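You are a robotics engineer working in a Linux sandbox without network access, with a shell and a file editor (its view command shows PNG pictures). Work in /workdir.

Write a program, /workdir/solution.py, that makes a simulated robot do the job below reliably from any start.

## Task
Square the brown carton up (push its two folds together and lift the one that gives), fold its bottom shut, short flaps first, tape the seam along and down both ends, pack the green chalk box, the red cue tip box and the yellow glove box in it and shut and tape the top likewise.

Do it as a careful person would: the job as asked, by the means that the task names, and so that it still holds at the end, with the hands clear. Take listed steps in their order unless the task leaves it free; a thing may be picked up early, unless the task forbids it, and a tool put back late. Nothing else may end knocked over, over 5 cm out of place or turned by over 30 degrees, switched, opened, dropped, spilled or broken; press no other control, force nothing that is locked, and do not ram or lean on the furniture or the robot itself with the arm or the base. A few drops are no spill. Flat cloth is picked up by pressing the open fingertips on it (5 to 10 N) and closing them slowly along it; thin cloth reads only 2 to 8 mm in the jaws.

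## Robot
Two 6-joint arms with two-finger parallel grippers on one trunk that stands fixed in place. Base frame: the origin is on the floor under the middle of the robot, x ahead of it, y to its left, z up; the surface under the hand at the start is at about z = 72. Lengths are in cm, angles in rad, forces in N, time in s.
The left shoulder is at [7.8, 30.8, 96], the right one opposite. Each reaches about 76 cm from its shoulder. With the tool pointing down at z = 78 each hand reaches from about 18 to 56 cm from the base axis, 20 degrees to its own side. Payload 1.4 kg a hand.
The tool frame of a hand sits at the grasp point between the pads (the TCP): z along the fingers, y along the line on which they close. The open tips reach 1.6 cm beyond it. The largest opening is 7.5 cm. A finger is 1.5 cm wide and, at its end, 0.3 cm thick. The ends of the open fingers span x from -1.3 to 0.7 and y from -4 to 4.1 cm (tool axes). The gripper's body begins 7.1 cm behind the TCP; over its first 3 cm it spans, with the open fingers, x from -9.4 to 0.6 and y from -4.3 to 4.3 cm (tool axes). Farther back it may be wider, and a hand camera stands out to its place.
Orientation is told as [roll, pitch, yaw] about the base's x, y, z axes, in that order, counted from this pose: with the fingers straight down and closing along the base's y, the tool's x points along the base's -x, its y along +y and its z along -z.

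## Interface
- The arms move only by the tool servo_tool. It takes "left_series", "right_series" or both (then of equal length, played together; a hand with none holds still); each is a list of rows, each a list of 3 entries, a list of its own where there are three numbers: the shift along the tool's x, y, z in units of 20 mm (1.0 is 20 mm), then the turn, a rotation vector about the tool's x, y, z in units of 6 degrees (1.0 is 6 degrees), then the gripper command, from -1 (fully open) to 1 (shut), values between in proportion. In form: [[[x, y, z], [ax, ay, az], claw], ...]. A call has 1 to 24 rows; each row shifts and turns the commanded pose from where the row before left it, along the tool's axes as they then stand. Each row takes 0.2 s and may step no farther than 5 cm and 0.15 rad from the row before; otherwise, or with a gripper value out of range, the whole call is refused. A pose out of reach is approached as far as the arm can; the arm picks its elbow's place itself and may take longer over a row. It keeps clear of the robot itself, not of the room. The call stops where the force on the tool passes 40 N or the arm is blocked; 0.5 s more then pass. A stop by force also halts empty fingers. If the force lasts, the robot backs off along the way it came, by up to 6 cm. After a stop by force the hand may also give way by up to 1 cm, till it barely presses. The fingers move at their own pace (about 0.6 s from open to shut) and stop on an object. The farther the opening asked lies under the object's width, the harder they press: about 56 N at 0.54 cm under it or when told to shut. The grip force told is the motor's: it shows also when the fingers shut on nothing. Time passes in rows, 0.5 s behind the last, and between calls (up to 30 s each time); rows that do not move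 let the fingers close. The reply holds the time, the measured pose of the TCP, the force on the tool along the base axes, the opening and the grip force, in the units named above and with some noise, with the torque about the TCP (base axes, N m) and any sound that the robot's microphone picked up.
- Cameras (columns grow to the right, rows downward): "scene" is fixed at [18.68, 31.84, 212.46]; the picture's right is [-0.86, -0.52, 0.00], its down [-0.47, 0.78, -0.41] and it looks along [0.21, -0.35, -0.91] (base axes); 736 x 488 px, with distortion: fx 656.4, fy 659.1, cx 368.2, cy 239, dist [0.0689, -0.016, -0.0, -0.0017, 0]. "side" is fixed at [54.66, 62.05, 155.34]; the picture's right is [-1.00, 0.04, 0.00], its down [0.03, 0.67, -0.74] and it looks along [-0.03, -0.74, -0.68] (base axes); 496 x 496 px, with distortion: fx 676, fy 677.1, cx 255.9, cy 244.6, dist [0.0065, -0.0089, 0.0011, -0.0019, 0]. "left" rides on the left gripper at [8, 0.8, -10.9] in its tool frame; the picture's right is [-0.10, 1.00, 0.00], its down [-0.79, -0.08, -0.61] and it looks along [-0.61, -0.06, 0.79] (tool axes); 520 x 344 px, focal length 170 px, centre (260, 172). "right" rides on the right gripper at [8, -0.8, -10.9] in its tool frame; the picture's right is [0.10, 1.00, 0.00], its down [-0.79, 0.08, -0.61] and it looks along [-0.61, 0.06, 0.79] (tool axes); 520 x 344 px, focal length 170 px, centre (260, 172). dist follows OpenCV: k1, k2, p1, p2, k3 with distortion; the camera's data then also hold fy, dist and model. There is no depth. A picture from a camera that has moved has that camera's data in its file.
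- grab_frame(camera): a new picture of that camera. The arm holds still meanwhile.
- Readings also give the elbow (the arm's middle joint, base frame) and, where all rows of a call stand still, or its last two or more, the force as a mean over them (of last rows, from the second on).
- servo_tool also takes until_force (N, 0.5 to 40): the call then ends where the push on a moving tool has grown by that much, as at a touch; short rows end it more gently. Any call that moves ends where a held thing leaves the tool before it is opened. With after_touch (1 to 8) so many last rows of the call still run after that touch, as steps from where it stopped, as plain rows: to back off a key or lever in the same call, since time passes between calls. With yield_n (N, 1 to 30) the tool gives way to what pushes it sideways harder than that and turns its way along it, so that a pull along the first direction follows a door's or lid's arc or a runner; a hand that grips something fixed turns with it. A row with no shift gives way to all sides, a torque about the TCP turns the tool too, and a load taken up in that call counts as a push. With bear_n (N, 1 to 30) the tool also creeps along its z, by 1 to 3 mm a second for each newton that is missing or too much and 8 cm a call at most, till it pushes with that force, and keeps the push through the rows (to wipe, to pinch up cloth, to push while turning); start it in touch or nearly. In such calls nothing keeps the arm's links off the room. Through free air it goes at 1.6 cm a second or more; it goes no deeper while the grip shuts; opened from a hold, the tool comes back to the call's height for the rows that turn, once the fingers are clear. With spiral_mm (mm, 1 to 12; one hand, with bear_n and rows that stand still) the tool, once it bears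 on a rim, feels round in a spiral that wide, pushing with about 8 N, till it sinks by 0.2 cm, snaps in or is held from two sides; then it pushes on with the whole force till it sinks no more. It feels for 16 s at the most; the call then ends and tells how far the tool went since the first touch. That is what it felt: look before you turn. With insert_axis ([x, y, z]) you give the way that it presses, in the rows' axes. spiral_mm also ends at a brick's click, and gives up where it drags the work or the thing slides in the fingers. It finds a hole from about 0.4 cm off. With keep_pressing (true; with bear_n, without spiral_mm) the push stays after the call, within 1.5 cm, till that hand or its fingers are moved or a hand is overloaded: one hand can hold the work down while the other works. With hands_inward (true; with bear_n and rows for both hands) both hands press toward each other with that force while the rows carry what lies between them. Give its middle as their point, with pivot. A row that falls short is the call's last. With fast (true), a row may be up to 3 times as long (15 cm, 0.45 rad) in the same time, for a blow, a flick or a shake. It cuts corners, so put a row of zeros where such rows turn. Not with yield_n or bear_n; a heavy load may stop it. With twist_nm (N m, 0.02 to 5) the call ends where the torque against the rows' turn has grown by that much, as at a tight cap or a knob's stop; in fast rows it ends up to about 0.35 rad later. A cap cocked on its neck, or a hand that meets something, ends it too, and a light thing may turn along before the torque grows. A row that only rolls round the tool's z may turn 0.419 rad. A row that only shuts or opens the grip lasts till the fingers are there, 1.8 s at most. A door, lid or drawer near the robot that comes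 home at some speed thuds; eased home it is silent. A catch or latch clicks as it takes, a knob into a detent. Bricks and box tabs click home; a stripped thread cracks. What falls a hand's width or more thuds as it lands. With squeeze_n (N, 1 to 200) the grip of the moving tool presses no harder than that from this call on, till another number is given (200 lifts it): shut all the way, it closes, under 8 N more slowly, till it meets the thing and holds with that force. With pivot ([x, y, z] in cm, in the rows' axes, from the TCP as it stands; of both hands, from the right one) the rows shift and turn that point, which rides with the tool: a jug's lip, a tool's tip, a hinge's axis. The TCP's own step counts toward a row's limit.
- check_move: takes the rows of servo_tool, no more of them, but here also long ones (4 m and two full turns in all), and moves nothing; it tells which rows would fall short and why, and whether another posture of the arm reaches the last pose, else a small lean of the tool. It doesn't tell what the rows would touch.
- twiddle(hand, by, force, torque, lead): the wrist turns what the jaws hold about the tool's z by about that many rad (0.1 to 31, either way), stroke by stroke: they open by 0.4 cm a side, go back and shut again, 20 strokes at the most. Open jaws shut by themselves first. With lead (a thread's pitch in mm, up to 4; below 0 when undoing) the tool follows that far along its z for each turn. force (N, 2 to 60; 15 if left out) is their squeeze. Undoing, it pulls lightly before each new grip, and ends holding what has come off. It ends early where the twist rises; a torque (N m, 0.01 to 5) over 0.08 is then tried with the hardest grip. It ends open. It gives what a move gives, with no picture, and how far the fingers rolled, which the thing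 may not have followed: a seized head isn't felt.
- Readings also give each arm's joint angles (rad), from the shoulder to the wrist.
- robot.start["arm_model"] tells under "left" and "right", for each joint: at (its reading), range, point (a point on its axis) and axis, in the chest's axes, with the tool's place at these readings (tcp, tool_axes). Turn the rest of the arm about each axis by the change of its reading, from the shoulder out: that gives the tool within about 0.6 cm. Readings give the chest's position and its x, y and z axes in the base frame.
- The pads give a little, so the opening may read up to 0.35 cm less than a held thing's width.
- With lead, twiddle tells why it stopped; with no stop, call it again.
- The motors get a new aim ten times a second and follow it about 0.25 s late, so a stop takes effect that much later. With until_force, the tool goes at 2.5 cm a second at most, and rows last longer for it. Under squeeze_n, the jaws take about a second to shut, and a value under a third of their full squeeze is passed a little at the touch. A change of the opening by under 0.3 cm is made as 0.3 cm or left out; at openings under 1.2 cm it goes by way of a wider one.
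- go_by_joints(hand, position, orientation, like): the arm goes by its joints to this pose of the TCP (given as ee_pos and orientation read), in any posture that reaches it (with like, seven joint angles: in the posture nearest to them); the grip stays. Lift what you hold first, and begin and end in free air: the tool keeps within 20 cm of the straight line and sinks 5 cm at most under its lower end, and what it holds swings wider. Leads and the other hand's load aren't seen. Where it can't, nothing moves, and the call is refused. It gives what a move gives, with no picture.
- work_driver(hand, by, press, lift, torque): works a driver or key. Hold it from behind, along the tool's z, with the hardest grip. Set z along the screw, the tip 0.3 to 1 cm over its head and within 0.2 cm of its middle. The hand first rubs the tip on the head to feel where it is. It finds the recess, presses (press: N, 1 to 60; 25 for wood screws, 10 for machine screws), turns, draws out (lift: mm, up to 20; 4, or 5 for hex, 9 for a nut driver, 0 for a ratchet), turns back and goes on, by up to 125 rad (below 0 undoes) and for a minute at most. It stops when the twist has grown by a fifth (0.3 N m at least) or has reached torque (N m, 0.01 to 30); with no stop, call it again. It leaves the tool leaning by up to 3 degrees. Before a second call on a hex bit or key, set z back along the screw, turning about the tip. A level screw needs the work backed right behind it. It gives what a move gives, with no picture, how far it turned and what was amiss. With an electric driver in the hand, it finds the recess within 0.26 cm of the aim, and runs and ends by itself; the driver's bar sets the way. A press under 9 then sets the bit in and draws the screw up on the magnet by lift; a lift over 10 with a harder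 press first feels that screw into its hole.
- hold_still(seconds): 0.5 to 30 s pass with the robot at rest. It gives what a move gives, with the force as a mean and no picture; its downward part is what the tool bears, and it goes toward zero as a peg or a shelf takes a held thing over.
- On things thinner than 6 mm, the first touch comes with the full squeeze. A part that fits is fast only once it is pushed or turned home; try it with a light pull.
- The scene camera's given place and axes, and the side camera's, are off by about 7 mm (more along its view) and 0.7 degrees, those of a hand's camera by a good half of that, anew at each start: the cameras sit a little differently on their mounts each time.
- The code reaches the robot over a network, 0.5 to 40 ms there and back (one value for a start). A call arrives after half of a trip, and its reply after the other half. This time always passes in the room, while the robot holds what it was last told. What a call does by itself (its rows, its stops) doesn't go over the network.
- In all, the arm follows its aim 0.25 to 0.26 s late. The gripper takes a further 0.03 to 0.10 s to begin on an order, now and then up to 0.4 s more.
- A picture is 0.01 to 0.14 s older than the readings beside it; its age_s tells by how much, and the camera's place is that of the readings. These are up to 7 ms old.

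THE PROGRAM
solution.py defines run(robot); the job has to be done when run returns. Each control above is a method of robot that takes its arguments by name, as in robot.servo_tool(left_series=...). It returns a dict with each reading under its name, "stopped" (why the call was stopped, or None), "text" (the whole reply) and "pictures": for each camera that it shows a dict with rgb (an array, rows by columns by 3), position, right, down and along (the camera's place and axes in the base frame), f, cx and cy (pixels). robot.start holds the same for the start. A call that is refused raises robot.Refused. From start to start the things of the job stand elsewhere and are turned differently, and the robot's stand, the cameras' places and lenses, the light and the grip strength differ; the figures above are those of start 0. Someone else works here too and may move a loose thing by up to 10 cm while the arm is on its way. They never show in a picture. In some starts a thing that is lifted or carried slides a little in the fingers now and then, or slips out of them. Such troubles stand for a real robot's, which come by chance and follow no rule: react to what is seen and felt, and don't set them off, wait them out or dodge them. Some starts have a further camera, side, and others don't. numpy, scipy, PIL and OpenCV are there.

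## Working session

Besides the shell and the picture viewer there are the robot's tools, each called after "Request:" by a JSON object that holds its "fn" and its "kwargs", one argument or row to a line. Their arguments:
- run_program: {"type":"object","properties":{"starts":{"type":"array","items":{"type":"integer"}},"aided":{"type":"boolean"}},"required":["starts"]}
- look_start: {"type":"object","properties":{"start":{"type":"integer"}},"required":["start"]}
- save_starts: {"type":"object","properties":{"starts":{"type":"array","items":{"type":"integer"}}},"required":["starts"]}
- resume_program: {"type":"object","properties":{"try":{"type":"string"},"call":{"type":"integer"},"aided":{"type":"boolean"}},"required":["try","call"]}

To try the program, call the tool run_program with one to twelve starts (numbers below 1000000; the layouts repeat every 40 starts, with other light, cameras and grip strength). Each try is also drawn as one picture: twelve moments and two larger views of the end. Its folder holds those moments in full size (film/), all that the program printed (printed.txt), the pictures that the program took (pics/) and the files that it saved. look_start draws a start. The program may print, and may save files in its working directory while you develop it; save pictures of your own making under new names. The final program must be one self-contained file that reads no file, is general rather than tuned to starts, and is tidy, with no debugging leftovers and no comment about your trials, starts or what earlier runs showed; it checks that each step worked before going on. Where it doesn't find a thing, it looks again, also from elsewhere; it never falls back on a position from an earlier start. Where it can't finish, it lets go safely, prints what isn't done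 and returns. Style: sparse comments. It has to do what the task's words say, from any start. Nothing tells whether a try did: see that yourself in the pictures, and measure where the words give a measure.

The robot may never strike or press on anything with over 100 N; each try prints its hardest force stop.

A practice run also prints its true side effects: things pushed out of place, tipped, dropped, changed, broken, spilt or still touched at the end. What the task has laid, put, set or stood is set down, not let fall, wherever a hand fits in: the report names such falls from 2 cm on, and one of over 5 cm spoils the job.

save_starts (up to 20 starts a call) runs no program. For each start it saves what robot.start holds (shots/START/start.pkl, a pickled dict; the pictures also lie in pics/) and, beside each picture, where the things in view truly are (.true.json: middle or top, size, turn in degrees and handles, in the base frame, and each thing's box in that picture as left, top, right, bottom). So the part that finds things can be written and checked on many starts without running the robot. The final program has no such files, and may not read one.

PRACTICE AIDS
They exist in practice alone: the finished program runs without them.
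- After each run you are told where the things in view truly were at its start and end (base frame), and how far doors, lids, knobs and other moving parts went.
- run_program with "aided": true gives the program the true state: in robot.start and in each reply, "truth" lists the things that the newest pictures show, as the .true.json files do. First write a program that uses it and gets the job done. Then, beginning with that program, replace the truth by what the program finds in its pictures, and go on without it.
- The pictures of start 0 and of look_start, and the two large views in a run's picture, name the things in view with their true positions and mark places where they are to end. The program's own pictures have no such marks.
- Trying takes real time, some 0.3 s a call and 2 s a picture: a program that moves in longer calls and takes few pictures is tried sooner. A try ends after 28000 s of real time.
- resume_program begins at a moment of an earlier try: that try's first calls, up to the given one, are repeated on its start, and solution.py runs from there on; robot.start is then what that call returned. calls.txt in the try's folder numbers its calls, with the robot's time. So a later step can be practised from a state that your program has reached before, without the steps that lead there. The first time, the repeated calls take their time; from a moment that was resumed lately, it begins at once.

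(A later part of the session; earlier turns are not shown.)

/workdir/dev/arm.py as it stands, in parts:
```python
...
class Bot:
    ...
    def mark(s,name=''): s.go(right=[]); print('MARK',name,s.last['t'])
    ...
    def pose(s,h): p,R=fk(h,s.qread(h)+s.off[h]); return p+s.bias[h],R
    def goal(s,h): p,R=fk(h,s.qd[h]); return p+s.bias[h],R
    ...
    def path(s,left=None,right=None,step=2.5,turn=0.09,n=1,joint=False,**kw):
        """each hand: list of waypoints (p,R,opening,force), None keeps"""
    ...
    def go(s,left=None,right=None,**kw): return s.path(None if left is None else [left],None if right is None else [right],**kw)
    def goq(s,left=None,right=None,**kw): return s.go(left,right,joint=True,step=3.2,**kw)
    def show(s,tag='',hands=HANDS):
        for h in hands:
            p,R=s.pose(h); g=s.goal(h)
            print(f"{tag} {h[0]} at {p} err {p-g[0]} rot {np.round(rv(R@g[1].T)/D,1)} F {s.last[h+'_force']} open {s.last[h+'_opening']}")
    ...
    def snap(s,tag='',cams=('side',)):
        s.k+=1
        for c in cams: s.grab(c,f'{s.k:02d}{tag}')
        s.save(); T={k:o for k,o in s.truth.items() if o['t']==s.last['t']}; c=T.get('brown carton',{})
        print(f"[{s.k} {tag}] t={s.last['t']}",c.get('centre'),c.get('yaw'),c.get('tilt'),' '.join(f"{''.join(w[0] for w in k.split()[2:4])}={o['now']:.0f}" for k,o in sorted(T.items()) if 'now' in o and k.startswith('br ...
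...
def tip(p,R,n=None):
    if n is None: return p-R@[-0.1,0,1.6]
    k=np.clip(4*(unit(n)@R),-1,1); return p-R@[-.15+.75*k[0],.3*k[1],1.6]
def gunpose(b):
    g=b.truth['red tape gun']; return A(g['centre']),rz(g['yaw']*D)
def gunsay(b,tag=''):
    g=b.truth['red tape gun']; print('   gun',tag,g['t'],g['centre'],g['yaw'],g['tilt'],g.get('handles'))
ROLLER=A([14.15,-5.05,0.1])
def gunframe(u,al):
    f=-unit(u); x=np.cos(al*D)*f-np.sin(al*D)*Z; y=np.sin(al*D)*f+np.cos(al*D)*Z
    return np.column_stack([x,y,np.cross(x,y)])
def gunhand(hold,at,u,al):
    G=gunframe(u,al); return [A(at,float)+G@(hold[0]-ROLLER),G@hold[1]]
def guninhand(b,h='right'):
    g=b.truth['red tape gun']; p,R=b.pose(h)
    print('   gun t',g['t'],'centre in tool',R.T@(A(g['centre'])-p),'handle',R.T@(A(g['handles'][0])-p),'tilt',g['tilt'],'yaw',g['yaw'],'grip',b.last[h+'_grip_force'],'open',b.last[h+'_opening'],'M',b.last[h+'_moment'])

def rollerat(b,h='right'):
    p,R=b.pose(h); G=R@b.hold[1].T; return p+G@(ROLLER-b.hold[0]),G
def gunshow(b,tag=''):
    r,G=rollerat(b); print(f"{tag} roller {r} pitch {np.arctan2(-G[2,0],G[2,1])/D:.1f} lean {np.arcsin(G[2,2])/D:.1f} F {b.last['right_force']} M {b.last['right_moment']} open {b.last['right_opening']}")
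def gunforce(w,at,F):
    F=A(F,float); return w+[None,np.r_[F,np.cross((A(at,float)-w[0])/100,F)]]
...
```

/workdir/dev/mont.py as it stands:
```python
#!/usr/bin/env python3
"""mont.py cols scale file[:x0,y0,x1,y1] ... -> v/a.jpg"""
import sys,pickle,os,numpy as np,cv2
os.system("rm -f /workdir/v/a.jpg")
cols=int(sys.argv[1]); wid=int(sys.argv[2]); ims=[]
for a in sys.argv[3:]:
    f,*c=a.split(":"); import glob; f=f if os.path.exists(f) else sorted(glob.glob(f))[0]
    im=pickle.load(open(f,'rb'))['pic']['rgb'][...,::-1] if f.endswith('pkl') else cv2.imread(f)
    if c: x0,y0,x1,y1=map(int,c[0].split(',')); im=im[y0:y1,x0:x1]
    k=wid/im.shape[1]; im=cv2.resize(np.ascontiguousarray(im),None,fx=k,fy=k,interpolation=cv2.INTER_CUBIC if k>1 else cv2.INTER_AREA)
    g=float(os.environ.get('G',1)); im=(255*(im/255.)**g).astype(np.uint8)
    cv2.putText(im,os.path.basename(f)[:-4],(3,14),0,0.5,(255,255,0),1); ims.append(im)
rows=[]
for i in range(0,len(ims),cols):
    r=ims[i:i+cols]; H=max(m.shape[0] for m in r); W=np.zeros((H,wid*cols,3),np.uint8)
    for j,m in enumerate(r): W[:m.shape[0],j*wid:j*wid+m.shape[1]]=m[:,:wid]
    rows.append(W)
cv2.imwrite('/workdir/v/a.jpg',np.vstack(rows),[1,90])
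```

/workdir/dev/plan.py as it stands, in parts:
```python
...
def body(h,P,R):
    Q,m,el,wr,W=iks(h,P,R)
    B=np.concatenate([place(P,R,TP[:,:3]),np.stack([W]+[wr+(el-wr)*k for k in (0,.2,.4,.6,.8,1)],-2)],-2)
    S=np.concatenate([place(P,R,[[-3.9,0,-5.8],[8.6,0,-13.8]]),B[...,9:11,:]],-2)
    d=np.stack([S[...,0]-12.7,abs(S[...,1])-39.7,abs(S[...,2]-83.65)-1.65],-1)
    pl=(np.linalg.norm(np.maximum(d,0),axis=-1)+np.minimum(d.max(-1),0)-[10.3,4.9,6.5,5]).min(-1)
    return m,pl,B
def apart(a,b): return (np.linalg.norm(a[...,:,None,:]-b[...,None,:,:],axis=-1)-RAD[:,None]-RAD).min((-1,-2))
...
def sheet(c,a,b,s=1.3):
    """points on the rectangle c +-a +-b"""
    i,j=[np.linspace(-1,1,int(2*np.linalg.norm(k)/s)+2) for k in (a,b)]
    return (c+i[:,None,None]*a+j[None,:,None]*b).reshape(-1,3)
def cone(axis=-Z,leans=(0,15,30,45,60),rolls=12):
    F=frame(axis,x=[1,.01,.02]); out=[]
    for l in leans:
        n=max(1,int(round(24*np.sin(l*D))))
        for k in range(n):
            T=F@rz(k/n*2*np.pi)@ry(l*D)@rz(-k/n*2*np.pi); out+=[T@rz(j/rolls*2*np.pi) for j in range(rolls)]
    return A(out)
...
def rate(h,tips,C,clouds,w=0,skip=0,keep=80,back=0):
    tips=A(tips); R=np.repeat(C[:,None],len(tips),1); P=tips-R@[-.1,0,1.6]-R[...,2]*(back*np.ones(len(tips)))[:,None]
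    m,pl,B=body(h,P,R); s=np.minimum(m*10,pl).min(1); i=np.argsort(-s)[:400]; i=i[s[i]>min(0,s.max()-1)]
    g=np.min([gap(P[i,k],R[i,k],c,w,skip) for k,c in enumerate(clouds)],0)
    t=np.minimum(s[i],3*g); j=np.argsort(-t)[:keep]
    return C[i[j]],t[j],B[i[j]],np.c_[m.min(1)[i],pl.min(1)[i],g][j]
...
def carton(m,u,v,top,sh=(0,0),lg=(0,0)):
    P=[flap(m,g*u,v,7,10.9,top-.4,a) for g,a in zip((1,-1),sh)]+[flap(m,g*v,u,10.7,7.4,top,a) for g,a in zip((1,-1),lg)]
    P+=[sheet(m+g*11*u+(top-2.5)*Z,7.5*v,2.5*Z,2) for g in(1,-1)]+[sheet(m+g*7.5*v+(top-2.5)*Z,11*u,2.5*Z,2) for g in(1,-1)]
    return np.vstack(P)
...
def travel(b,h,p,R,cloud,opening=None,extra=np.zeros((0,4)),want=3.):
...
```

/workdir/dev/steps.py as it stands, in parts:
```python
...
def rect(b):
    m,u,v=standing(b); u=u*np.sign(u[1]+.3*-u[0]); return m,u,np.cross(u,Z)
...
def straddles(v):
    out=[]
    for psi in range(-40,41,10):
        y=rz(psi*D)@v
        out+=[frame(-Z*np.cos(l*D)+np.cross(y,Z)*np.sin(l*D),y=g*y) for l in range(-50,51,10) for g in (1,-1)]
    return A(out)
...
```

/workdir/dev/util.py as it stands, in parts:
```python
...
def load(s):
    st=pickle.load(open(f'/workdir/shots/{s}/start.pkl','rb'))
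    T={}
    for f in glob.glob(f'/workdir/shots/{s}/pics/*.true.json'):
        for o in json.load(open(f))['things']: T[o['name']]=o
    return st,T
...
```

```bash
cd /workdir; cat >> dev/steps.py <<'E'

HOLD=(A([-5.3,-1.7,-0.9]),np.diag([1.,-1,-1]))
GUN=A([[14.15,-5.05,0,3.5],[3,.9,0,6.3],[9,-2,0,4],[-14,-1.7,0,2.5],[-9,-1.7,0,2.5]]); GUNT=np.c_[(GUN[:,:3]-HOLD[0])@HOLD[1],GUN[:,3]]
def guncloud(at,u,al):
    G=gunframe(u,al); a=np.linspace(0,2*np.pi,24)[:,None]
    P=np.vstack([c+r*(np.cos(a)*[1,0,0]+np.sin(a)*[0,1,0])+[0,0,z] for c,r in ((A([3,.9,0]),5.4),(A([14.15,-4.2,0]),2.2),(A([10,-3,0]),3)) for z in (-3,0,3)]+[sheet(A([-9,-1.7,0]),A([6.5,0,0]),A([0,1.,0]))])
    return at+(P-ROLLER)@G.T
def closed(m,u,v,top,a=90): return carton(m,u,v,top,(90,90),(a,a))
def fetch(b,cloud):
    g,G=gunpose(b); roll=g+G@[3,.9,0]; roll[2]=77.4
    def at(p,yaw): R=rz(yaw*D)@DOWN; return [tip(A(p,float),R),R]
    travel(b,'right',*at(roll+4*Z,75),cloud,6.)
    b.go(right=at(roll+.3*Z,75),step=.6); b.go(right=at(roll,75)+[None,-8*Z],step=.5)
    b.go(right=at(roll+A([5,-18,0]),30),step=1)
    b.go(right=[b.pose('right')[0]+4*Z,b.pose('right')[1],None,0*Z]); b.snap(cams=('scene','right')); gunsay(b)
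    g,G=gunpose(b); b.hold=HOLD; p=g+G@HOLD[0]; R=G@HOLD[1]
    b.goq(right=[p+9*Z,R,4.5]); b.go(right=[p+1.0*Z],step=1.5); b.go(right=[p],step=.5)
    b.go(right=[None,None,0],n=6); b.load['right']=(4.6,A([6.5,-1.4,0]))
    b.go(right=[p+6*Z],step=1); b.go(right=[p+[6,0,22]]); b.snap(cams=('scene',)); guninhand(b)
def leftspot(b,at,C,cloud,guns,u,w):
    cl=np.vstack([cloud]+[guncloud(p,u,al) for p,al in guns]); RB=A([body('right',*gunhand(HOLD,p,u,al))[2] for p,al in guns])
    Cs,sc,B,info=rate('left',[at+1.2*Z,at+5*Z],C,[cl,cl],w=w,keep=400)
    d=apart(B[:,:,None],RB).min((1,2)); i=np.argmax(np.minimum(sc,d)+.1*info[:,0]-.3*Cs[:,2,2]); print('spot %.1f apart %.1f'%(sc[i],d[i]),info[i],Cs[i][:,2],Cs[i][:,1]); return Cs[i]
E
cat > solution.py <<'E'
import sys,os,time
sys.path.insert(0,'/workdir/dev')
from steps import *
def run(robot):
    b=Bot(robot); b.snap()
    m,u,v=rect(b); top=18.1; print(m,u,v); cloud=closed(m,u,v,17.7,52); T=m+top*Z
    for h in S: p,R=b.goal(h); b.go(**{h:[p-4*R[:,2]]})
    fetch(b,cloud)
    guns=[(T-14*u-5*Z,80),(T-12.5*u+1.2*Z,80),(T-4*u+1.2*Z,80)]
    R=leftspot(b,T+5*u,straddles(v),closed(m,u,v,17.7),guns,u,5)
    leftspot(b,T+4*u+5.5*v,cone(leans=(15,25,35,45)),closed(m,u,v,17.7),[(T+k*u+1.2*Z,75) for k in (-4,0,4,8,12)]+[(T+12.6*u-5*Z,al) for al in (60,45)],u,0)
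    w=5/abs(R[:,1]@v)
    travel(b,'left',tip(T+5*u+6.5*Z,R,-Z),R,cloud,w)
    b.go(left=[tip(T+5*u,R,-Z),None,None,-4*Z],step=.6); b.snap('down'); b.go(left=[None,None,None,-14*Z]); b.snap('held'); b.show()
    travel(b,'right',*gunhand(HOLD,T-15*u-3*Z,u,80),closed(m,u,v,17.7),extra=GUNT); b.snap(cams=('side','scene','left','right')); gunshow(b); guninhand(b)
    b.mark('ready')
E
python3 -O dev/fake.py 230.4 2>&1 | tail -20
```

```text
travel right room 1.0 (ends 9.7 0.7)
   !! 238.5 {'right plate': 0.2}
   !! 240.2 {'right plate': -0.2}
   !! 244.5 {'right plate': 0.4}
   gun  205.2 [19.7, -24.6, 74.9] -45.0 0 [[11.9, -19.2, 74.9]]
   !! 250.9 {'right plate': -6.7}
   !! 252.6 {'right plate': -11.1}
   !! 253.5 {'right plate': -8.3}
   !! 255.2 {'right plate': -7.8}
   !! 256.9 {'right plate': -10.0}
   !! 258.8 {'right plate': -6.2}
   gun t 205.2 centre in tool [-1.87  3.28 22.15] handle [-11.2    4.83  21.47] tilt 0 yaw -45.0 grip 0 open 0.0 M [0, 0, 0]
spot 3.2 apart 5.8 [ 1.06 10.3   1.07] [ 0.5  -0.4  -0.77] [ 0.63  0.78 -0.  ]
spot 3.6 apart 7.5 [ 0.46 20.81  1.19] [-0.19 -0.68 -0.71] [ 0.42  0.6  -0.69]
travel left room 2.5 (ends 7.4 2.2)
travel right room 0.6 (ends 6.7 0.3)
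 roller [ 55.03 -14.26  91.33] pitch 72.9 lean -5.0 F [0, 0, 0] M [0, 0, 0] open 0.0
   gun t 205.2 centre in tool [ 25.34  32.03 -28.71] handle [ 22.63  41.08 -27.85] tilt 0 yaw -45.0 grip 0 open 0.0 M [0, 0, 0]
MARK ready 280.6
dry run ok
```

Request:
{"fn": "resume_program", "kwargs": {
  "try": "051_start2",
  "call": 148,
  "aided": true
}}

```text
start 2: the program ran to its end; ended at 280 s after 30 calls; force stops 0; side effects: parcel back bottom is still touched; parcel front bottom is still touched; parcel gun is still touched; parcel gun does not stay where it was left; picture: runs/052_start2/film.png
truly, at the start (base frame, cm): brown carton middle [49.1, -1.1, 72.2], turned -135.0 degrees; green chalk box middle [50.1, 25.5, 73.4], turned 30.0 degrees; brown carton inside top [46.0, 2.1, 79.8], turned -135.0 degrees; red cue tip box middle [65.9, 17.1, 73.5], turned -142.0 degrees; yellow glove box middle [70.9, 5.9, 73.7], turned -83.0 degrees; brown carton back bottom flap middle [32.3, -5.4, 73.1], turned to 0.0 degrees (shut 90.0, open 0.0); brown carton left bottom flap middle [45.6, 7.4, 72.8], turned to 0.0 degrees (shut 90.0, open 0.0); brown carton right bottom flap middle [30.1, -8.1, 72.4], turned to -0.0 degrees (shut 90.0, open 0.0); brown carton front bottom flap middle [42.9, 5.2, 72.2], turned to 0.0 degrees (shut 90.0, open 0.0); brown carton back wall middle [38.5, -11.7, 73.1], turned to 178.0 degrees (shut 90.0, open 0.0); red tape gun middle [19.7, -24.6, 74.9], turned -45.0 degrees; brown carton left wall middle [51.6, 1.4, 72.8], turned to 2.0 degrees (shut 90.0, open 0.0); brown carton back top flap middle [44.8, -17.9, 73.1], turned to 0.0 degrees (shut 90.0, open 0.0); brown carton front top flap middle [55.4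, -7.3, 72.2], turned to 0.0 degrees (shut 90.0, open 0.0); brown carton left top flap middle [57.6, -4.6, 72.8], turned to 0.0 degrees (shut 90.0, open 0.0)
truly, at the end (base frame, cm): brown carton middle [43.1, -0.8, 84.6], turned 151.0 degrees; green chalk box middle [50.1, 25.5, 73.4], turned 30.0 degrees; brown carton inside top [39.3, -7.5, 89.1], turned 151.0 degrees; red cue tip box middle [65.9, 17.1, 73.5], turned -142.0 degrees; yellow glove box middle [70.9, 5.9, 73.7], turned -83.0 degrees; brown carton right bottom flap middle [32.5, -3.9, 89.1], turned to 94.0 degrees (shut 90.0, open 0.0); brown carton back bottom flap middle [36.9, -10.6, 89.7], turned to 90.2 degrees (shut 90.0, open 0.0); brown carton front bottom flap middle [41.2, -4.1, 89.7], turned to 90.3 degrees (shut 90.0, open 0.0); red tape gun middle [54.4, -15.3, 102.1], turned -31.0 degrees; brown carton right wall middle [29.3, -1.9, 84.6], turned to 87.4 degrees (shut 90.0, open 0.0); brown carton back wall middle [35.0, -13.9, 84.6], turned to 92.6 degrees (shut 90.0, open 0.0); brown carton left bottom flap middle [45.6, -10.8, 89.3], turned to 90.4 degrees (shut 90.0, open 0.0); brown carton right top flap middle [29.3, -1.9, 76.2], turned to -0.0 degrees (shut 90.0, open 0.0); brown carton left wall middle [48.8, -12.8, 84.6], turned to 87.4 degrees (shut 90.0, open 0.0); brown carton front top flap middle [43.0, -0.9, 75.8], turned to 1.6 degrees (shut 90.0, open 0.0); brown carton left top flap middle [48.8, -12.8, 76.2], turned to 0.0 degrees (shut 90.0, open 0.0)
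truly, parts that move: brown carton back bottom flap turns from 90 (shut) to 0 (open) degrees: 0 at the start, -1.5 to 90.4 on the way, 90.2 at the end; brown carton left bottom flap turns from 90 (shut) to 0 (open) degrees: 0 at the start, -0.4 to 150.7 on the way, 90.4 at the end; brown carton right bottom flap turns from 90 (shut) to 0 (open) degrees: -0 at the start, -0.1 to 155 on the way, 94 at the end; brown carton front bottom flap turns from 90 (shut) to 0 (open) degrees: 0 at the start, -6 to 90.5 on the way, 90.3 at the end; brown carton back wall turns from 90 (shut) to 0 (open) degrees: 178 at the start, 92.1 to 178 on the way, 92.6 at the end; brown carton left wall turns from 90 (shut) to 0 (open) degrees: 2 at the start, 2 to 87.9 on the way, 87.4 at the end; brown carton back top flap turns from 90 (shut) to 0 (open) degrees: 0 at the start, -1.5 to 0.9 on the way, 0.3 at the end; brown carton front top flap turns from 90 (shut) to 0 (open) degrees: 0 at the start, 0 to 3.7 on the way, 1.6 at the end
state /workdir/state/230.4_46.25_34.17_-15.25.pkl 0.009999999999999787
[48 ] t=230.4 [43.0, -0.8, 84.6] 151.0 90 bb=52 bt=1 bw=92 fb=52 ft=1 lb=90 lt=0 lw=88 rb=94 rt=-0 rw=88
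[39.  -7.4 72. ] [-0.87  0.48  0.  ] [ 0.48  0.87 -0.  ]
travel right room 1.0 (ends 9.7 0.7)
[49 ] t=247.9 [43.0, -0.8, 84.6] 151.0 90 bb=52 bw=92 fb=52 ft=1 lb=90 lt=0 lw=88 rb=94 rt=-0 rw=88
   gun  247.9 [26.1, -40.4, 74.9] -87.0 0 [[23.8, -31.2, 74.9]]
[50 ] t=259.4 [43.0, -0.8, 84.6] 151.0 90 bb=52 bw=92 fb=52 ft=1 lb=90 lt=0 lw=88 rb=94 rt=-0 rw=88
   gun t 259.4 centre in tool [ 5.14 -1.62 -0.61] handle [-4.14  0.09 -0.73] tilt 1 yaw -88.0 grip 59.4 open 2.16 M [0.43, 0.07, 0.09]
spot 3.2 apart 5.8 [ 1.06 10.3   1.07] [ 0.5  -0.4  -0.77] [ 0.63  0.78 -0.  ]
spot 3.6 apart 7.5 [ 0.46 20.81  1.19] [-0.19 -0.68 -0.71] [ 0.42  0.6  -0.69]
travel left room 2.5 (ends 7.4 2.2)
[51 down] t=270.2 [43.1, -0.8, 84.6] 151.0 90 bb=83 bt=0 bw=93 fb=85 ft=2 lb=90 lw=87 rb=94 rt=-0 rw=87
[52 held] t=272.2 [43.1, -0.8, 84.6] 151.0 90 bb=90 bt=0 bw=93 fb=90 ft=2 lb=90 lw=87 rb=94 rt=-0 rw=87
 l at [34.27 -5.07 91.75] err [ 0.09 -0.45  0.04] rot [-0.1 -0.4 -0.1] F [-2.3, 1.3, 17.8] open 5.0
 r at [ 30.   -35.19  96.61] err [-0.13  0.    0.61] rot [-1.1  0.2 -0.6] F [-3.9, -2.3, -6.0] open 2.16
travel right room 0.6 (ends 13.2 0.3)
[53 ] t=279.2 [43.1, -0.8, 84.6] 151.0 90 bb=90 bt=0 bw=93 fb=90 ft=2 lb=90 lt=0 lw=87 rb=94 rt=-0 rw=87
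 roller [ 52.22 -14.65  87.84] pitch 79.1 lean 0.3 F [0.1, -1.5, 0.2] M [0.05, 0.18, -0.06] open 2.16
   gun t 279.2 centre in tool [ 5.78 -1.64 -0.53] handle [-3.57 -0.15 -0.53] tilt 90 yaw -31.0 grip 59.2 open 2.16 M [0.05, 0.18, -0.06]
MARK ready 280.1
```

```bash
cd /workdir; tail -1 runs/052_start2/calls.txt; G=0.8 python3 dev/mont.py 2 760 'runs/052_start2/53_side.pkl:60,0,460,330' 'runs/052_start2/53_scene.pkl:230,60,530,310' 'runs/052_start2/53_left.pkl' 'runs/052_start2/53_right.pkl'
```

```text
178 280.1 s servo_tool
```

View /workdir/v/a.jpg

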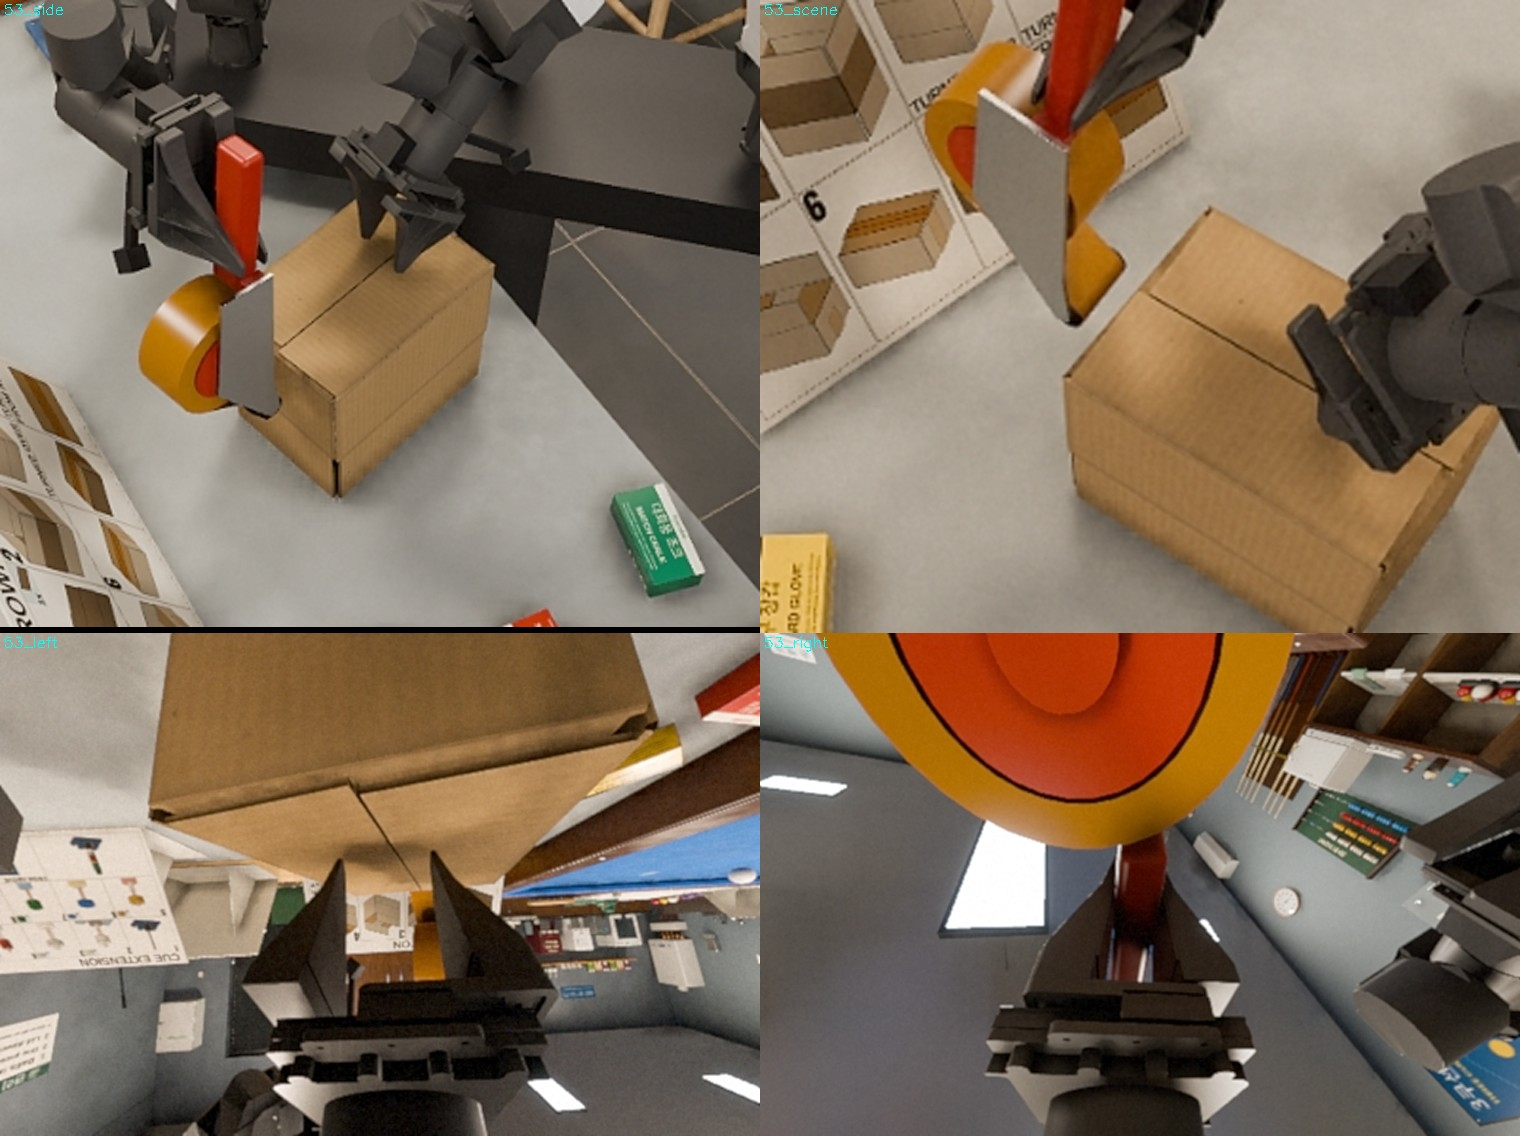

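```bash
cd /workdir
cat > solution.py <<'E'
import sys,os,time
sys.path.insert(0,'/workdir/dev')
from steps import *
def run(robot):
    b=Bot(robot); b.snap()
    m,u,v=rect(b); top=18.1; T=m+top*Z-.4*Z*0
    def gun(s,z,al,F=(0,0),**kw):
        at=T+s*u+z*Z; b.go(right=gunforce(gunhand(HOLD,at,u,al),at,F[0]*u+F[1]*Z),step=.6,**kw)
    def say(tag,cams=('side',)):
        r,G=rollerat(b); b.snap(tag,cams); print('    roller',np.round([(r-T)@k for k in (u,v,Z)],1),'pitch %.0f'%(np.arctan2(-G[2,0],G[2,1])/D),'F',np.round([A(b.last['right_force'])@k for k in (u,v,Z)]))
    gun(-14,-6,82); gun(-12.6,-6,82); gun(-12.6,-6,82,(5,0)); say('wall',('side','scene'))
    gun(-12.6,-3,82,(4,0)); say('up3')
    gun(-12.6,0,82,(4,0)); say('edge',('side','scene'))
    for a in (30,60,90): gun(-11.4-1.2*np.cos(a*D),1.2*np.sin(a*D),80,(4*np.cos(a*D),-6*np.sin(a*D)))
    say('top')
    gun(-8,1.2,78,(0,-8)); say('-8')
    gun(-4,1.2,76,(0,-8)); say('-4',('side','scene','left'))
    b.mark()
E
python3 -O dev/fake.py 280.1 2>&1 | tail -20
```

```text
    roller [-7.5  0.6 -4.8] pitch 88 F [0. 0. 0.]
    roller [-9.3  1.1 -0.3] pitch 85 F [0. 0. 0.]
    roller [-9.2  1.   2.8] pitch 85 F [0. 0. 0.]
    roller [-10.9  -0.8   0. ] pitch 80 F [0. 0. 0.]
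    roller [-6.3 -1.9 -1.7] pitch 81 F [0. 0. 0.]
    roller [-2.3 -2.3 -2. ] pitch 80 F [0. 0. 0.]
MARK  294.8
dry run ok
```

Request:
{"fn": "resume_program", "kwargs": {
  "try": "052_start2",
  "call": 178,
  "aided": true
}}

```text
start 2: the program ran to its end; ended at 296 s after 22 calls; force stops 0; side effects: parcel back bottom is still touched; parcel front bottom is still touched; parcel gun is still touched; picture: runs/053_start2/film.png
truly, at the start (base frame, cm): brown carton middle [49.1, -1.1, 72.2], turned -135.0 degrees; green chalk box middle [50.1, 25.5, 73.4], turned 30.0 degrees; brown carton inside top [46.0, 2.1, 79.8], turned -135.0 degrees; red cue tip box middle [65.9, 17.1, 73.5], turned -142.0 degrees; yellow glove box middle [70.9, 5.9, 73.7], turned -83.0 degrees; brown carton back bottom flap middle [32.3, -5.4, 73.1], turned to 0.0 degrees (shut 90.0, open 0.0); brown carton left bottom flap middle [45.6, 7.4, 72.8], turned to 0.0 degrees (shut 90.0, open 0.0); brown carton right bottom flap middle [30.1, -8.1, 72.4], turned to -0.0 degrees (shut 90.0, open 0.0); brown carton front bottom flap middle [42.9, 5.2, 72.2], turned to 0.0 degrees (shut 90.0, open 0.0); brown carton back wall middle [38.5, -11.7, 73.1], turned to 178.0 degrees (shut 90.0, open 0.0); red tape gun middle [19.7, -24.6, 74.9], turned -45.0 degrees; brown carton left wall middle [51.6, 1.4, 72.8], turned to 2.0 degrees (shut 90.0, open 0.0); brown carton back top flap middle [44.8, -17.9, 73.1], turned to 0.0 degrees (shut 90.0, open 0.0); brown carton front top flap middle [55.4, -7.3, 72.2], turned to 0.0 degrees (shut 90.0, open 0.0); brown carton left top flap middle [57.6, -4.6, 72.8], turned to 0.0 degrees (shut 90.0, open 0.0)
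truly, at the end (base frame, cm): brown carton middle [43.1, -0.8, 84.6], turned 151.0 degrees; green chalk box middle [50.1, 25.5, 73.4], turned 30.0 degrees; brown carton inside top [39.3, -7.5, 89.1], turned 151.0 degrees; red cue tip box middle [65.9, 17.1, 73.5], turned -142.0 degrees; yellow glove box middle [70.9, 5.9, 73.7], turned -83.0 degrees; brown carton right bottom flap middle [32.5, -3.9, 89.1], turned to 94.0 degrees (shut 90.0, open 0.0); brown carton back bottom flap middle [36.9, -10.5, 89.7], turned to 90.4 degrees (shut 90.0, open 0.0); brown carton front bottom flap middle [41.2, -4.1, 89.7], turned to 90.3 degrees (shut 90.0, open 0.0); red tape gun middle [48.1, -14.3, 104.0], turned -47.0 degrees; brown carton right wall middle [29.3, -1.9, 84.6], turned to 87.4 degrees (shut 90.0, open 0.0); brown carton back wall middle [35.0, -13.9, 84.6], turned to 92.6 degrees (shut 90.0, open 0.0); brown carton left bottom flap middle [45.5, -10.8, 89.3], turned to 90.4 degrees (shut 90.0, open 0.0); brown carton right top flap middle [29.3, -1.9, 76.1], turned to -0.0 degrees (shut 90.0, open 0.0); brown carton left wall middle [48.8, -12.8, 84.6], turned to 87.4 degrees (shut 90.0, open 0.0); brown carton front top flap middle [43.0, -0.9, 75.8], turned to 1.6 degrees (shut 90.0, open 0.0); brown carton left top flap middle [48.8, -12.8, 76.2], turned to 0.0 degrees (shut 90.0, open 0.0)
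truly, parts that move: brown carton back bottom flap turns from 90 (shut) to 0 (open) degrees: 0 at the start, 0 to 90.4 on the way, 90.4 at the end; brown carton left bottom flap turns from 90 (shut) to 0 (open) degrees: 0 at the start, 0 to 90.4 on the way, 90.4 at the end; brown carton right bottom flap turns from 90 (shut) to 0 (open) degrees: -0 at the start, -0 to 94 on the way, 94 at the end; brown carton front bottom flap turns from 90 (shut) to 0 (open) degrees: 0 at the start, 0 to 90.3 on the way, 90.3 at the end; brown carton back wall turns from 90 (shut) to 0 (open) degrees: 178 at the start, 92.4 to 178 on the way, 92.6 at the end; brown carton left wall turns from 90 (shut) to 0 (open) degrees: 2 at the start, 2 to 87.6 on the way, 87.4 at the end; brown carton back top flap turns from 90 (shut) to 0 (open) degrees: 0 at the start, 0 to 0.9 on the way, 0.3 at the end; brown carton front top flap turns from 90 (shut) to 0 (open) degrees: 0 at the start, 0 to 1.6 on the way, 1.6 at the end
state /workdir/state/280.1_34.13_52.65_-13.22.pkl 0.01999999999999602
[54 ] t=280.1 [43.1, -0.8, 84.6] 151.0 90 bb=90 bt=0 bw=93 fb=90 ft=2 lb=90 lt=0 lw=87 rb=94 rt=-0 rw=87
[55 wall] t=284.3 [43.1, -0.8, 84.6] 151.0 90 bb=90 bt=0 bw=93 fb=90 ft=2 lb=90 lw=87 rb=94 rt=-0 rw=87
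    roller [-12.5  -0.   -6. ] pitch 82 F [-12.   3.  -6.]
SOUND rip
[56 up3] t=286.0 [43.1, -0.8, 84.6] 151.0 90 bb=90 bt=0 bw=93 fb=90 ft=2 lb=90 lw=87 rb=94 rt=-0 rw=87
    roller [-12.5  -0.1  -3.2] pitch 83 F [-5. -0. -9.]
SOUND rip
[57 edge] t=287.5 [43.1, -0.8, 84.6] 151.0 90 bb=90 bt=0 bw=93 fb=90 ft=2 lb=90 lw=87 rb=94 rt=-0 rw=87
    roller [-12.5  -0.1  -0.3] pitch 83 F [-6. -0. -9.]
[58 top] t=290.6 [43.1, -0.8, 84.6] 151.0 90 bb=90 bt=0 bw=93 fb=90 ft=2 lb=90 lw=87 rb=94 rt=-0 rw=87
    roller [-12.5  -1.6  -1.8] pitch 80 F [-9.  4. -3.]
[59 -8] t=292.6 [43.1, -0.8, 84.6] 151.0 90 bb=90 bt=0 bw=93 fb=90 ft=2 lb=90 lw=87 rb=94 rt=-0 rw=87
    roller [-12.2  -2.5  -1.8] pitch 73 F [-13.   3.  -3.]
[60 -4] t=294.8 [43.1, -0.8, 84.6] 151.0 90 bb=90 bt=0 bw=93 fb=90 ft=2 lb=90 lw=87 rb=94 rt=-0 rw=87
    roller [-11.5  -3.2  -0.7] pitch 66 F [-16.   3.  -4.]
MARK  295.6
```

```bash
cd /workdir; G=0.8 python3 dev/mont.py 3 520 'runs/053_start2/55*_scene.pkl:270,100,450,270' 'runs/053_start2/57*_scene.pkl:270,100,450,270' 'runs/053_start2/60*_scene.pkl:270,100,450,270' 'runs/053_start2/55*_side.pkl:110,100,290,280' 'runs/053_start2/57*_side.pkl:110,100,290,280' 'runs/053_start2/60*_side.pkl:110,100,290,280'
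```

```text
(no output)
```

View /workdir/v/a.jpg

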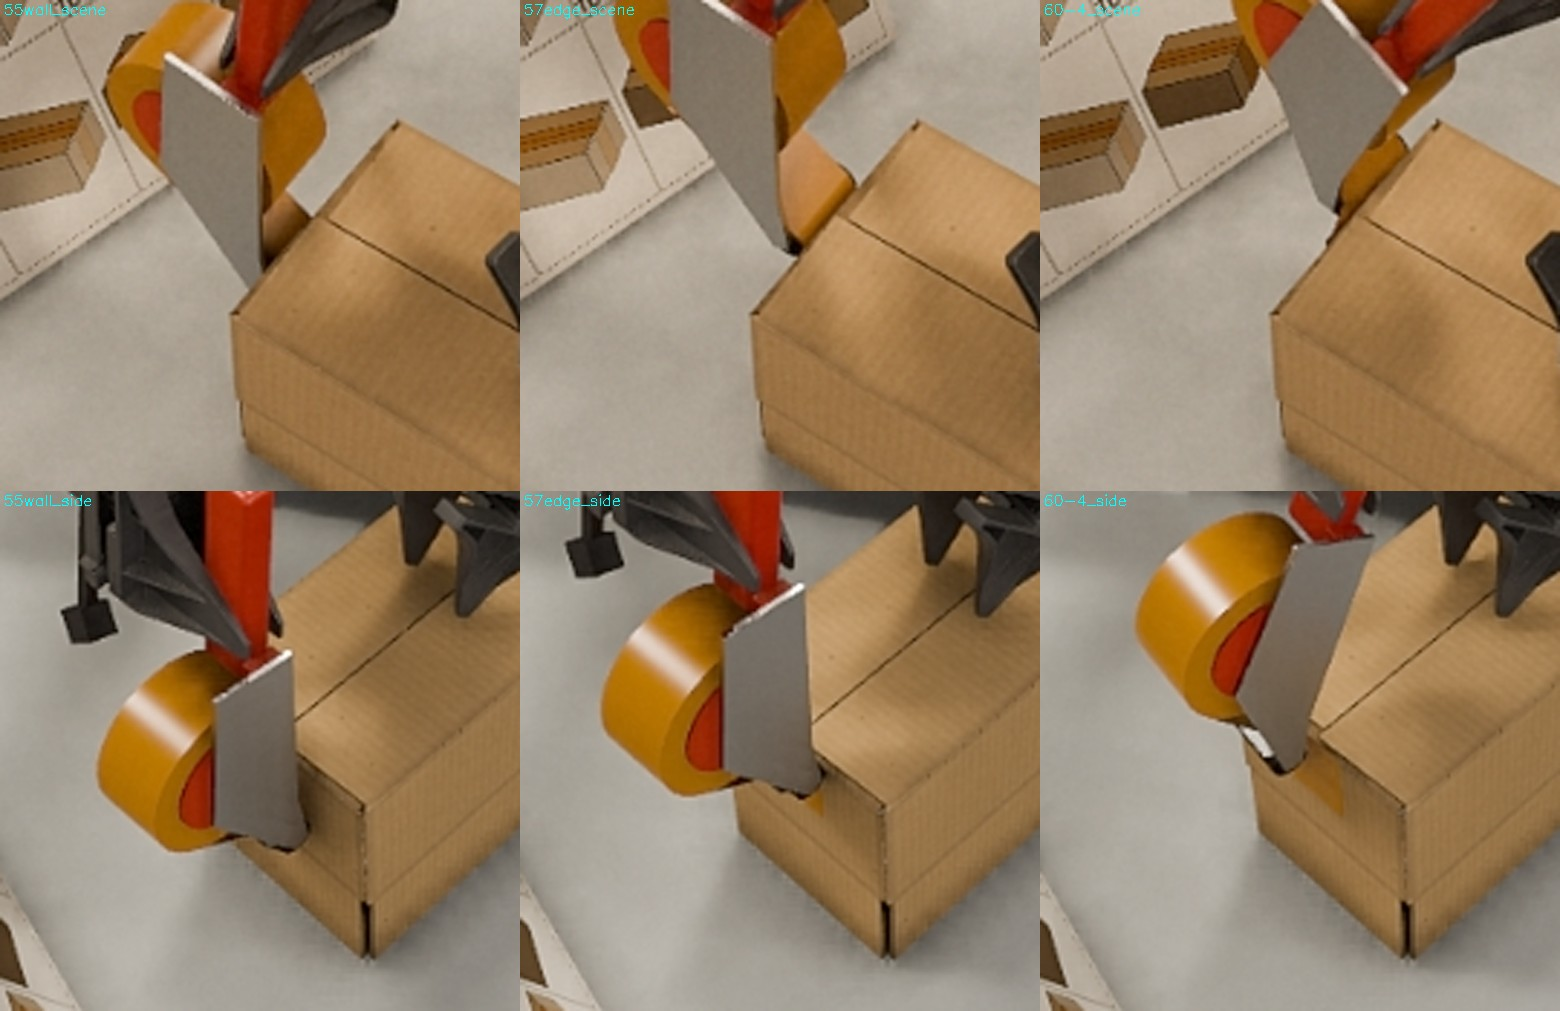

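```bash
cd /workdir
cat > solution.py <<'E'
import sys,os,time
sys.path.insert(0,'/workdir/dev')
from steps import *
def run(robot):
    b=Bot(robot); b.snap()
    m,u,v=rect(b); top=18.1; T=m+top*Z
    def gun(s,z,al,F=(0,0),**kw):
        at=T+s*u+z*Z; b.go(right=gunforce(gunhand(HOLD,at,u,al),at,F[0]*u+F[1]*Z),step=.6,**kw)
    def say(tag,cams=('side',)):
        r,G=rollerat(b); b.snap(tag,cams); print('    roller',np.round([(r-T)@k for k in (u,v,Z)],1),'pitch %.0f'%(np.arctan2(-G[2,0],G[2,1])/D),'F',np.round([A(b.last['right_force'])@k for k in (u,v,Z)]))
    gun(-14,-6,82); gun(-12.6,-6,82); gun(-12.6,-6,82,(4,0))
    gun(-12.6,0,82,(3,2)); gun(-12.2,1.6,82,(2,2)); gun(-9.5,1.6,80,(2,0)); say('over')
    gun(-9,1.2,78,(2,-5)); gun(-4,1.2,70,(2,-5)); say('-4',('side','scene'))
    R=leftspot(b,T+3*u+5.5*v,cone(leans=(25,35,45)),closed(m,u,v,17.7),[(T+k*u+1.2*Z,a) for k,a in ((-4,70),(0,65),(4,55),(8,45),(12,40))]+[(T+12.6*u-7*Z,al) for al in (70,40)],u,0)
    p,R0=b.goal('left'); b.go(left=[p+2.5*Z,None,None,0*Z]); say('free')
    b.go(left=[tip(T+3*u+5.5*v+2*Z,R,-Z),R,0]); b.go(left=[tip(T+3*u+5.5*v,R,-Z),None,None,-3*Z],step=.6); b.go(left=[None,None,None,-12*Z]); say('side')
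    b.mark('side')
    gun(9,1.2,45,(2,-5)); say('9',('side','scene'))
    gun(11.4,1.2,40,(2,-2)); gun(13,.8,40,(1,0)); gun(13,-1.5,40,(0,-2)); gun(12.6,-2,40,(-4,-2)); say('round')
    gun(12.6,-6,40,(-4,-2)); say('down',('side','scene')); b.mark('down')
    for s,z,al in ((12.6,-6.5,55),(13.2,-7,68),(13.4,-8.5,68)): gun(s,z,al,(-4,-3)); say(f'cut{al}')
    gun(17,-8,60); say('off',('side','scene','left'))
    b.mark()
E
python3 -O dev/fake.py 280.1 2>&1 | tail -20
```

```text
    roller [-9.6  1.3  4.3] pitch 76 F [0. 0. 0.]
    roller [-1.3 -1.3 -0.8] pitch 74 F [0. 0. 0.]
spot 3.7 apart 4.4 [ 0.4  22.85  1.23] [-0.12 -0.56 -0.82] [-0.05  0.83 -0.56]
    roller [-1.3 -1.3 -0.8] pitch 74 F [0. 0. 0.]
    roller [-1.3 -1.3 -0.8] pitch 74 F [0. 0. 0.]
MARK side 303.0
    roller [10.7  0.3 -0.1] pitch 48 F [0. 0. 0.]
    roller [ 9.4 -0.8 -0.4] pitch 35 F [0. 0. 0.]
    roller [ 9.3 -1.  -4.4] pitch 34 F [0. 0. 0.]
MARK down 319.2
    roller [ 9.8 -0.3 -4.8] pitch 52 F [0. 0. 0.]
    roller [ 9.9  1.1 -4. ] pitch 64 F [0. 0. 0.]
    roller [10.  -0.1 -7.6] pitch 64 F [0. 0. 0.]
    roller [17.3  3.5 -3.5] pitch 61 F [0. 0. 0.]
MARK  327.9
dry run ok
```

Request:
{"fn": "resume_program", "kwargs": {
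  "try": "052_start2",
  "call": 178,
  "aided": true
}}

```text
start 2: the program ran to its end; ended at 316 s after 43 calls; force stops 0; side effects: parcel back bottom is still touched; parcel gun is still touched; picture: runs/054_start2/film.png
truly, at the start (base frame, cm): brown carton middle [49.1, -1.1, 72.2], turned -135.0 degrees; green chalk box middle [50.1, 25.5, 73.4], turned 30.0 degrees; brown carton inside top [46.0, 2.1, 79.8], turned -135.0 degrees; red cue tip box middle [65.9, 17.1, 73.5], turned -142.0 degrees; yellow glove box middle [70.9, 5.9, 73.7], turned -83.0 degrees; brown carton back bottom flap middle [32.3, -5.4, 73.1], turned to 0.0 degrees (shut 90.0, open 0.0); brown carton left bottom flap middle [45.6, 7.4, 72.8], turned to 0.0 degrees (shut 90.0, open 0.0); brown carton right bottom flap middle [30.1, -8.1, 72.4], turned to -0.0 degrees (shut 90.0, open 0.0); brown carton front bottom flap middle [42.9, 5.2, 72.2], turned to 0.0 degrees (shut 90.0, open 0.0); brown carton back wall middle [38.5, -11.7, 73.1], turned to 178.0 degrees (shut 90.0, open 0.0); red tape gun middle [19.7, -24.6, 74.9], turned -45.0 degrees; brown carton left wall middle [51.6, 1.4, 72.8], turned to 2.0 degrees (shut 90.0, open 0.0); brown carton back top flap middle [44.8, -17.9, 73.1], turned to 0.0 degrees (shut 90.0, open 0.0); brown carton front top flap middle [55.4, -7.3, 72.2], turned to 0.0 degrees (shut 90.0, open 0.0); brown carton left top flap middle [57.6, -4.6, 72.8], turned to 0.0 degrees (shut 90.0, open 0.0)
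truly, at the end (base frame, cm): brown carton middle [43.2, -0.6, 84.6], turned 151.0 degrees; green chalk box middle [50.1, 25.5, 73.4], turned 30.0 degrees; brown carton inside top [39.4, -7.3, 89.1], turned 151.0 degrees; red cue tip box middle [65.9, 17.1, 73.5], turned -142.0 degrees; yellow glove box middle [70.9, 5.9, 73.7], turned -83.0 degrees; brown carton right bottom flap middle [32.6, -3.7, 89.1], turned to 94.0 degrees (shut 90.0, open 0.0); brown carton back bottom flap middle [37.0, -10.4, 89.7], turned to 90.4 degrees (shut 90.0, open 0.0); brown carton front bottom flap middle [41.3, -3.9, 89.7], turned to 90.3 degrees (shut 90.0, open 0.0); red tape gun middle [43.6, -7.5, 104.5], turned 167.0 degrees; brown carton right wall middle [29.4, -1.7, 84.6], turned to 87.4 degrees (shut 90.0, open 0.0); brown carton back wall middle [35.1, -13.7, 84.6], turned to 92.6 degrees (shut 90.0, open 0.0); brown carton left bottom flap middle [45.6, -10.6, 89.3], turned to 90.6 degrees (shut 90.0, open 0.0); brown carton right top flap middle [29.4, -1.7, 76.2], turned to -0.0 degrees (shut 90.0, open 0.0); brown carton left wall middle [48.9, -12.6, 84.6], turned to 87.4 degrees (shut 90.0, open 0.0); brown carton front top flap middle [43.1, -0.8, 75.8], turned to 3.0 degrees (shut 90.0, open 0.0); brown carton left top flap middle [48.9, -12.6, 76.2], turned to 0.0 degrees (shut 90.0, open 0.0)
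truly, parts that move: brown carton back bottom flap turns from 90 (shut) to 0 (open) degrees: 0 at the start, 0 to 90.4 on the way, 90.4 at the end; brown carton left bottom flap turns from 90 (shut) to 0 (open) degrees: 0 at the start, 0 to 90.6 on the way, 90.6 at the end; brown carton right bottom flap turns from 90 (shut) to 0 (open) degrees: -0 at the start, -0 to 94 on the way, 94 at the end; brown carton front bottom flap turns from 90 (shut) to 0 (open) degrees: 0 at the start, 0 to 90.3 on the way, 90.3 at the end; brown carton back wall turns from 90 (shut) to 0 (open) degrees: 178 at the start, 92.6 to 178 on the way, 92.6 at the end; brown carton left wall turns from 90 (shut) to 0 (open) degrees: 2 at the start, 2 to 87.4 on the way, 87.4 at the end; brown carton back top flap turns from 90 (shut) to 0 (open) degrees: 0 at the start, 0 to 0 on the way, 0 at the end; brown carton front top flap turns from 90 (shut) to 0 (open) degrees: 0 at the start, 0 to 3 on the way, 3 at the end
state /workdir/state/280.1_34.13_52.63_-13.21.pkl 0.0
[55 ] t=280.1 [43.1, -0.8, 84.6] 151.0 90 bb=90 bt=0 bw=93 fb=90 ft=2 lb=90 lt=0 lw=87 rb=94 rt=-0 rw=87
SOUND rip
[56 over] t=289.7 [43.1, -0.8, 84.6] 151.0 90 bb=90 bw=93 fb=90 ft=2 lb=90 lt=0 lw=87 rb=94 rt=-0 rw=87
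    roller [-8.   0.2  1.5] pitch 82 F [-6.  4. -2.]
SOUND rip
SOUND rip
[57 -4] t=294.2 [43.1, -0.8, 84.6] 151.0 90 bb=90 bw=93 fb=90 ft=2 lb=90 lt=0 lw=87 rb=94 rt=-0 rw=87
    roller [-3.   0.1  1.3] pitch 71 F [-4.  3.  4.]
spot 3.7 apart 4.4 [ 0.4  22.85  1.23] [-0.12 -0.56 -0.82] [-0.05  0.83 -0.56]
[58 free] t=296.3 [43.1, -0.8, 84.6] 151.0 90 bb=90 bw=93 fb=90 ft=2 lb=90 lt=0 lw=87 rb=94 rt=-0 rw=87
    roller [-3.   0.1  1.3] pitch 71 F [-5.  3.  4.]
[59 side] t=299.1 [43.1, -0.7, 84.6] 151.0 90 bb=90 bw=93 fb=90 ft=3 lb=90 lt=0 lw=87 rb=94 rt=-0 rw=87
    roller [-3.   0.   1.3] pitch 71 F [-5.  3.  4.]
MARK side 299.8
[60 9] t=301.4 [43.1, -0.7, 84.6] 151.0 90 bb=90 bw=93 fb=90 ft=3 lb=90 lt=0 lw=87 rb=94 rt=-0 rw=87
    roller [-2.9  0.   1.3] pitch 71 F [-4.  4.  2.]
SOUND rip
[61 round] t=305.3 [43.1, -0.7, 84.6] 151.0 90 bb=90 bw=93 fb=90 ft=3 lb=90 lt=0 lw=87 rb=94 rt=-0 rw=87
    roller [-4.4 -0.4  1.3] pitch 67 F [ 1. -0.  2.]
[62 down] t=306.0 [43.1, -0.7, 84.6] 151.0 90 bb=90 bw=93 fb=90 ft=3 lb=90 lt=0 lw=87 rb=94 rt=-0 rw=87
    roller [-4.7 -0.5  1.3] pitch 66 F [-1.  0.  3.]
MARK down 306.8
[63 cut55] t=309.2 [43.1, -0.7, 84.6] 151.0 90 bb=90 bw=93 fb=90 ft=3 lb=90 lt=0 lw=87 rb=94 rt=-0 rw=87
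    roller [-5.2 -0.1  1.2] pitch 80 F [ 4. -4.  2.]
[64 cut68] t=311.1 [43.1, -0.7, 84.6] 151.0 90 bb=90 bw=93 fb=90 ft=3 lb=90 lt=0 lw=87 rb=94 rt=-0 rw=87
    roller [-4.8  0.8  1.2] pitch 94 F [ 5. -3.  2.]
[65 cut68] t=312.3 [43.1, -0.6, 84.6] 151.0 90 bb=90 bw=93 fb=90 ft=3 lb=91 lt=0 lw=87 rb=94 rt=-0 rw=87
    roller [-4.3  1.1  1.1] pitch 93 F [-5.  0.  9.]
[66 off] t=315.1 [43.2, -0.6, 84.6] 151.0 90 bb=90 bw=93 fb=90 ft=3 lb=91 lt=0 lw=87 rb=94 rt=-0 rw=87
    roller [2.5 1.6 1.5] pitch 96 F [-6.  4. -3.]
MARK  315.9
```

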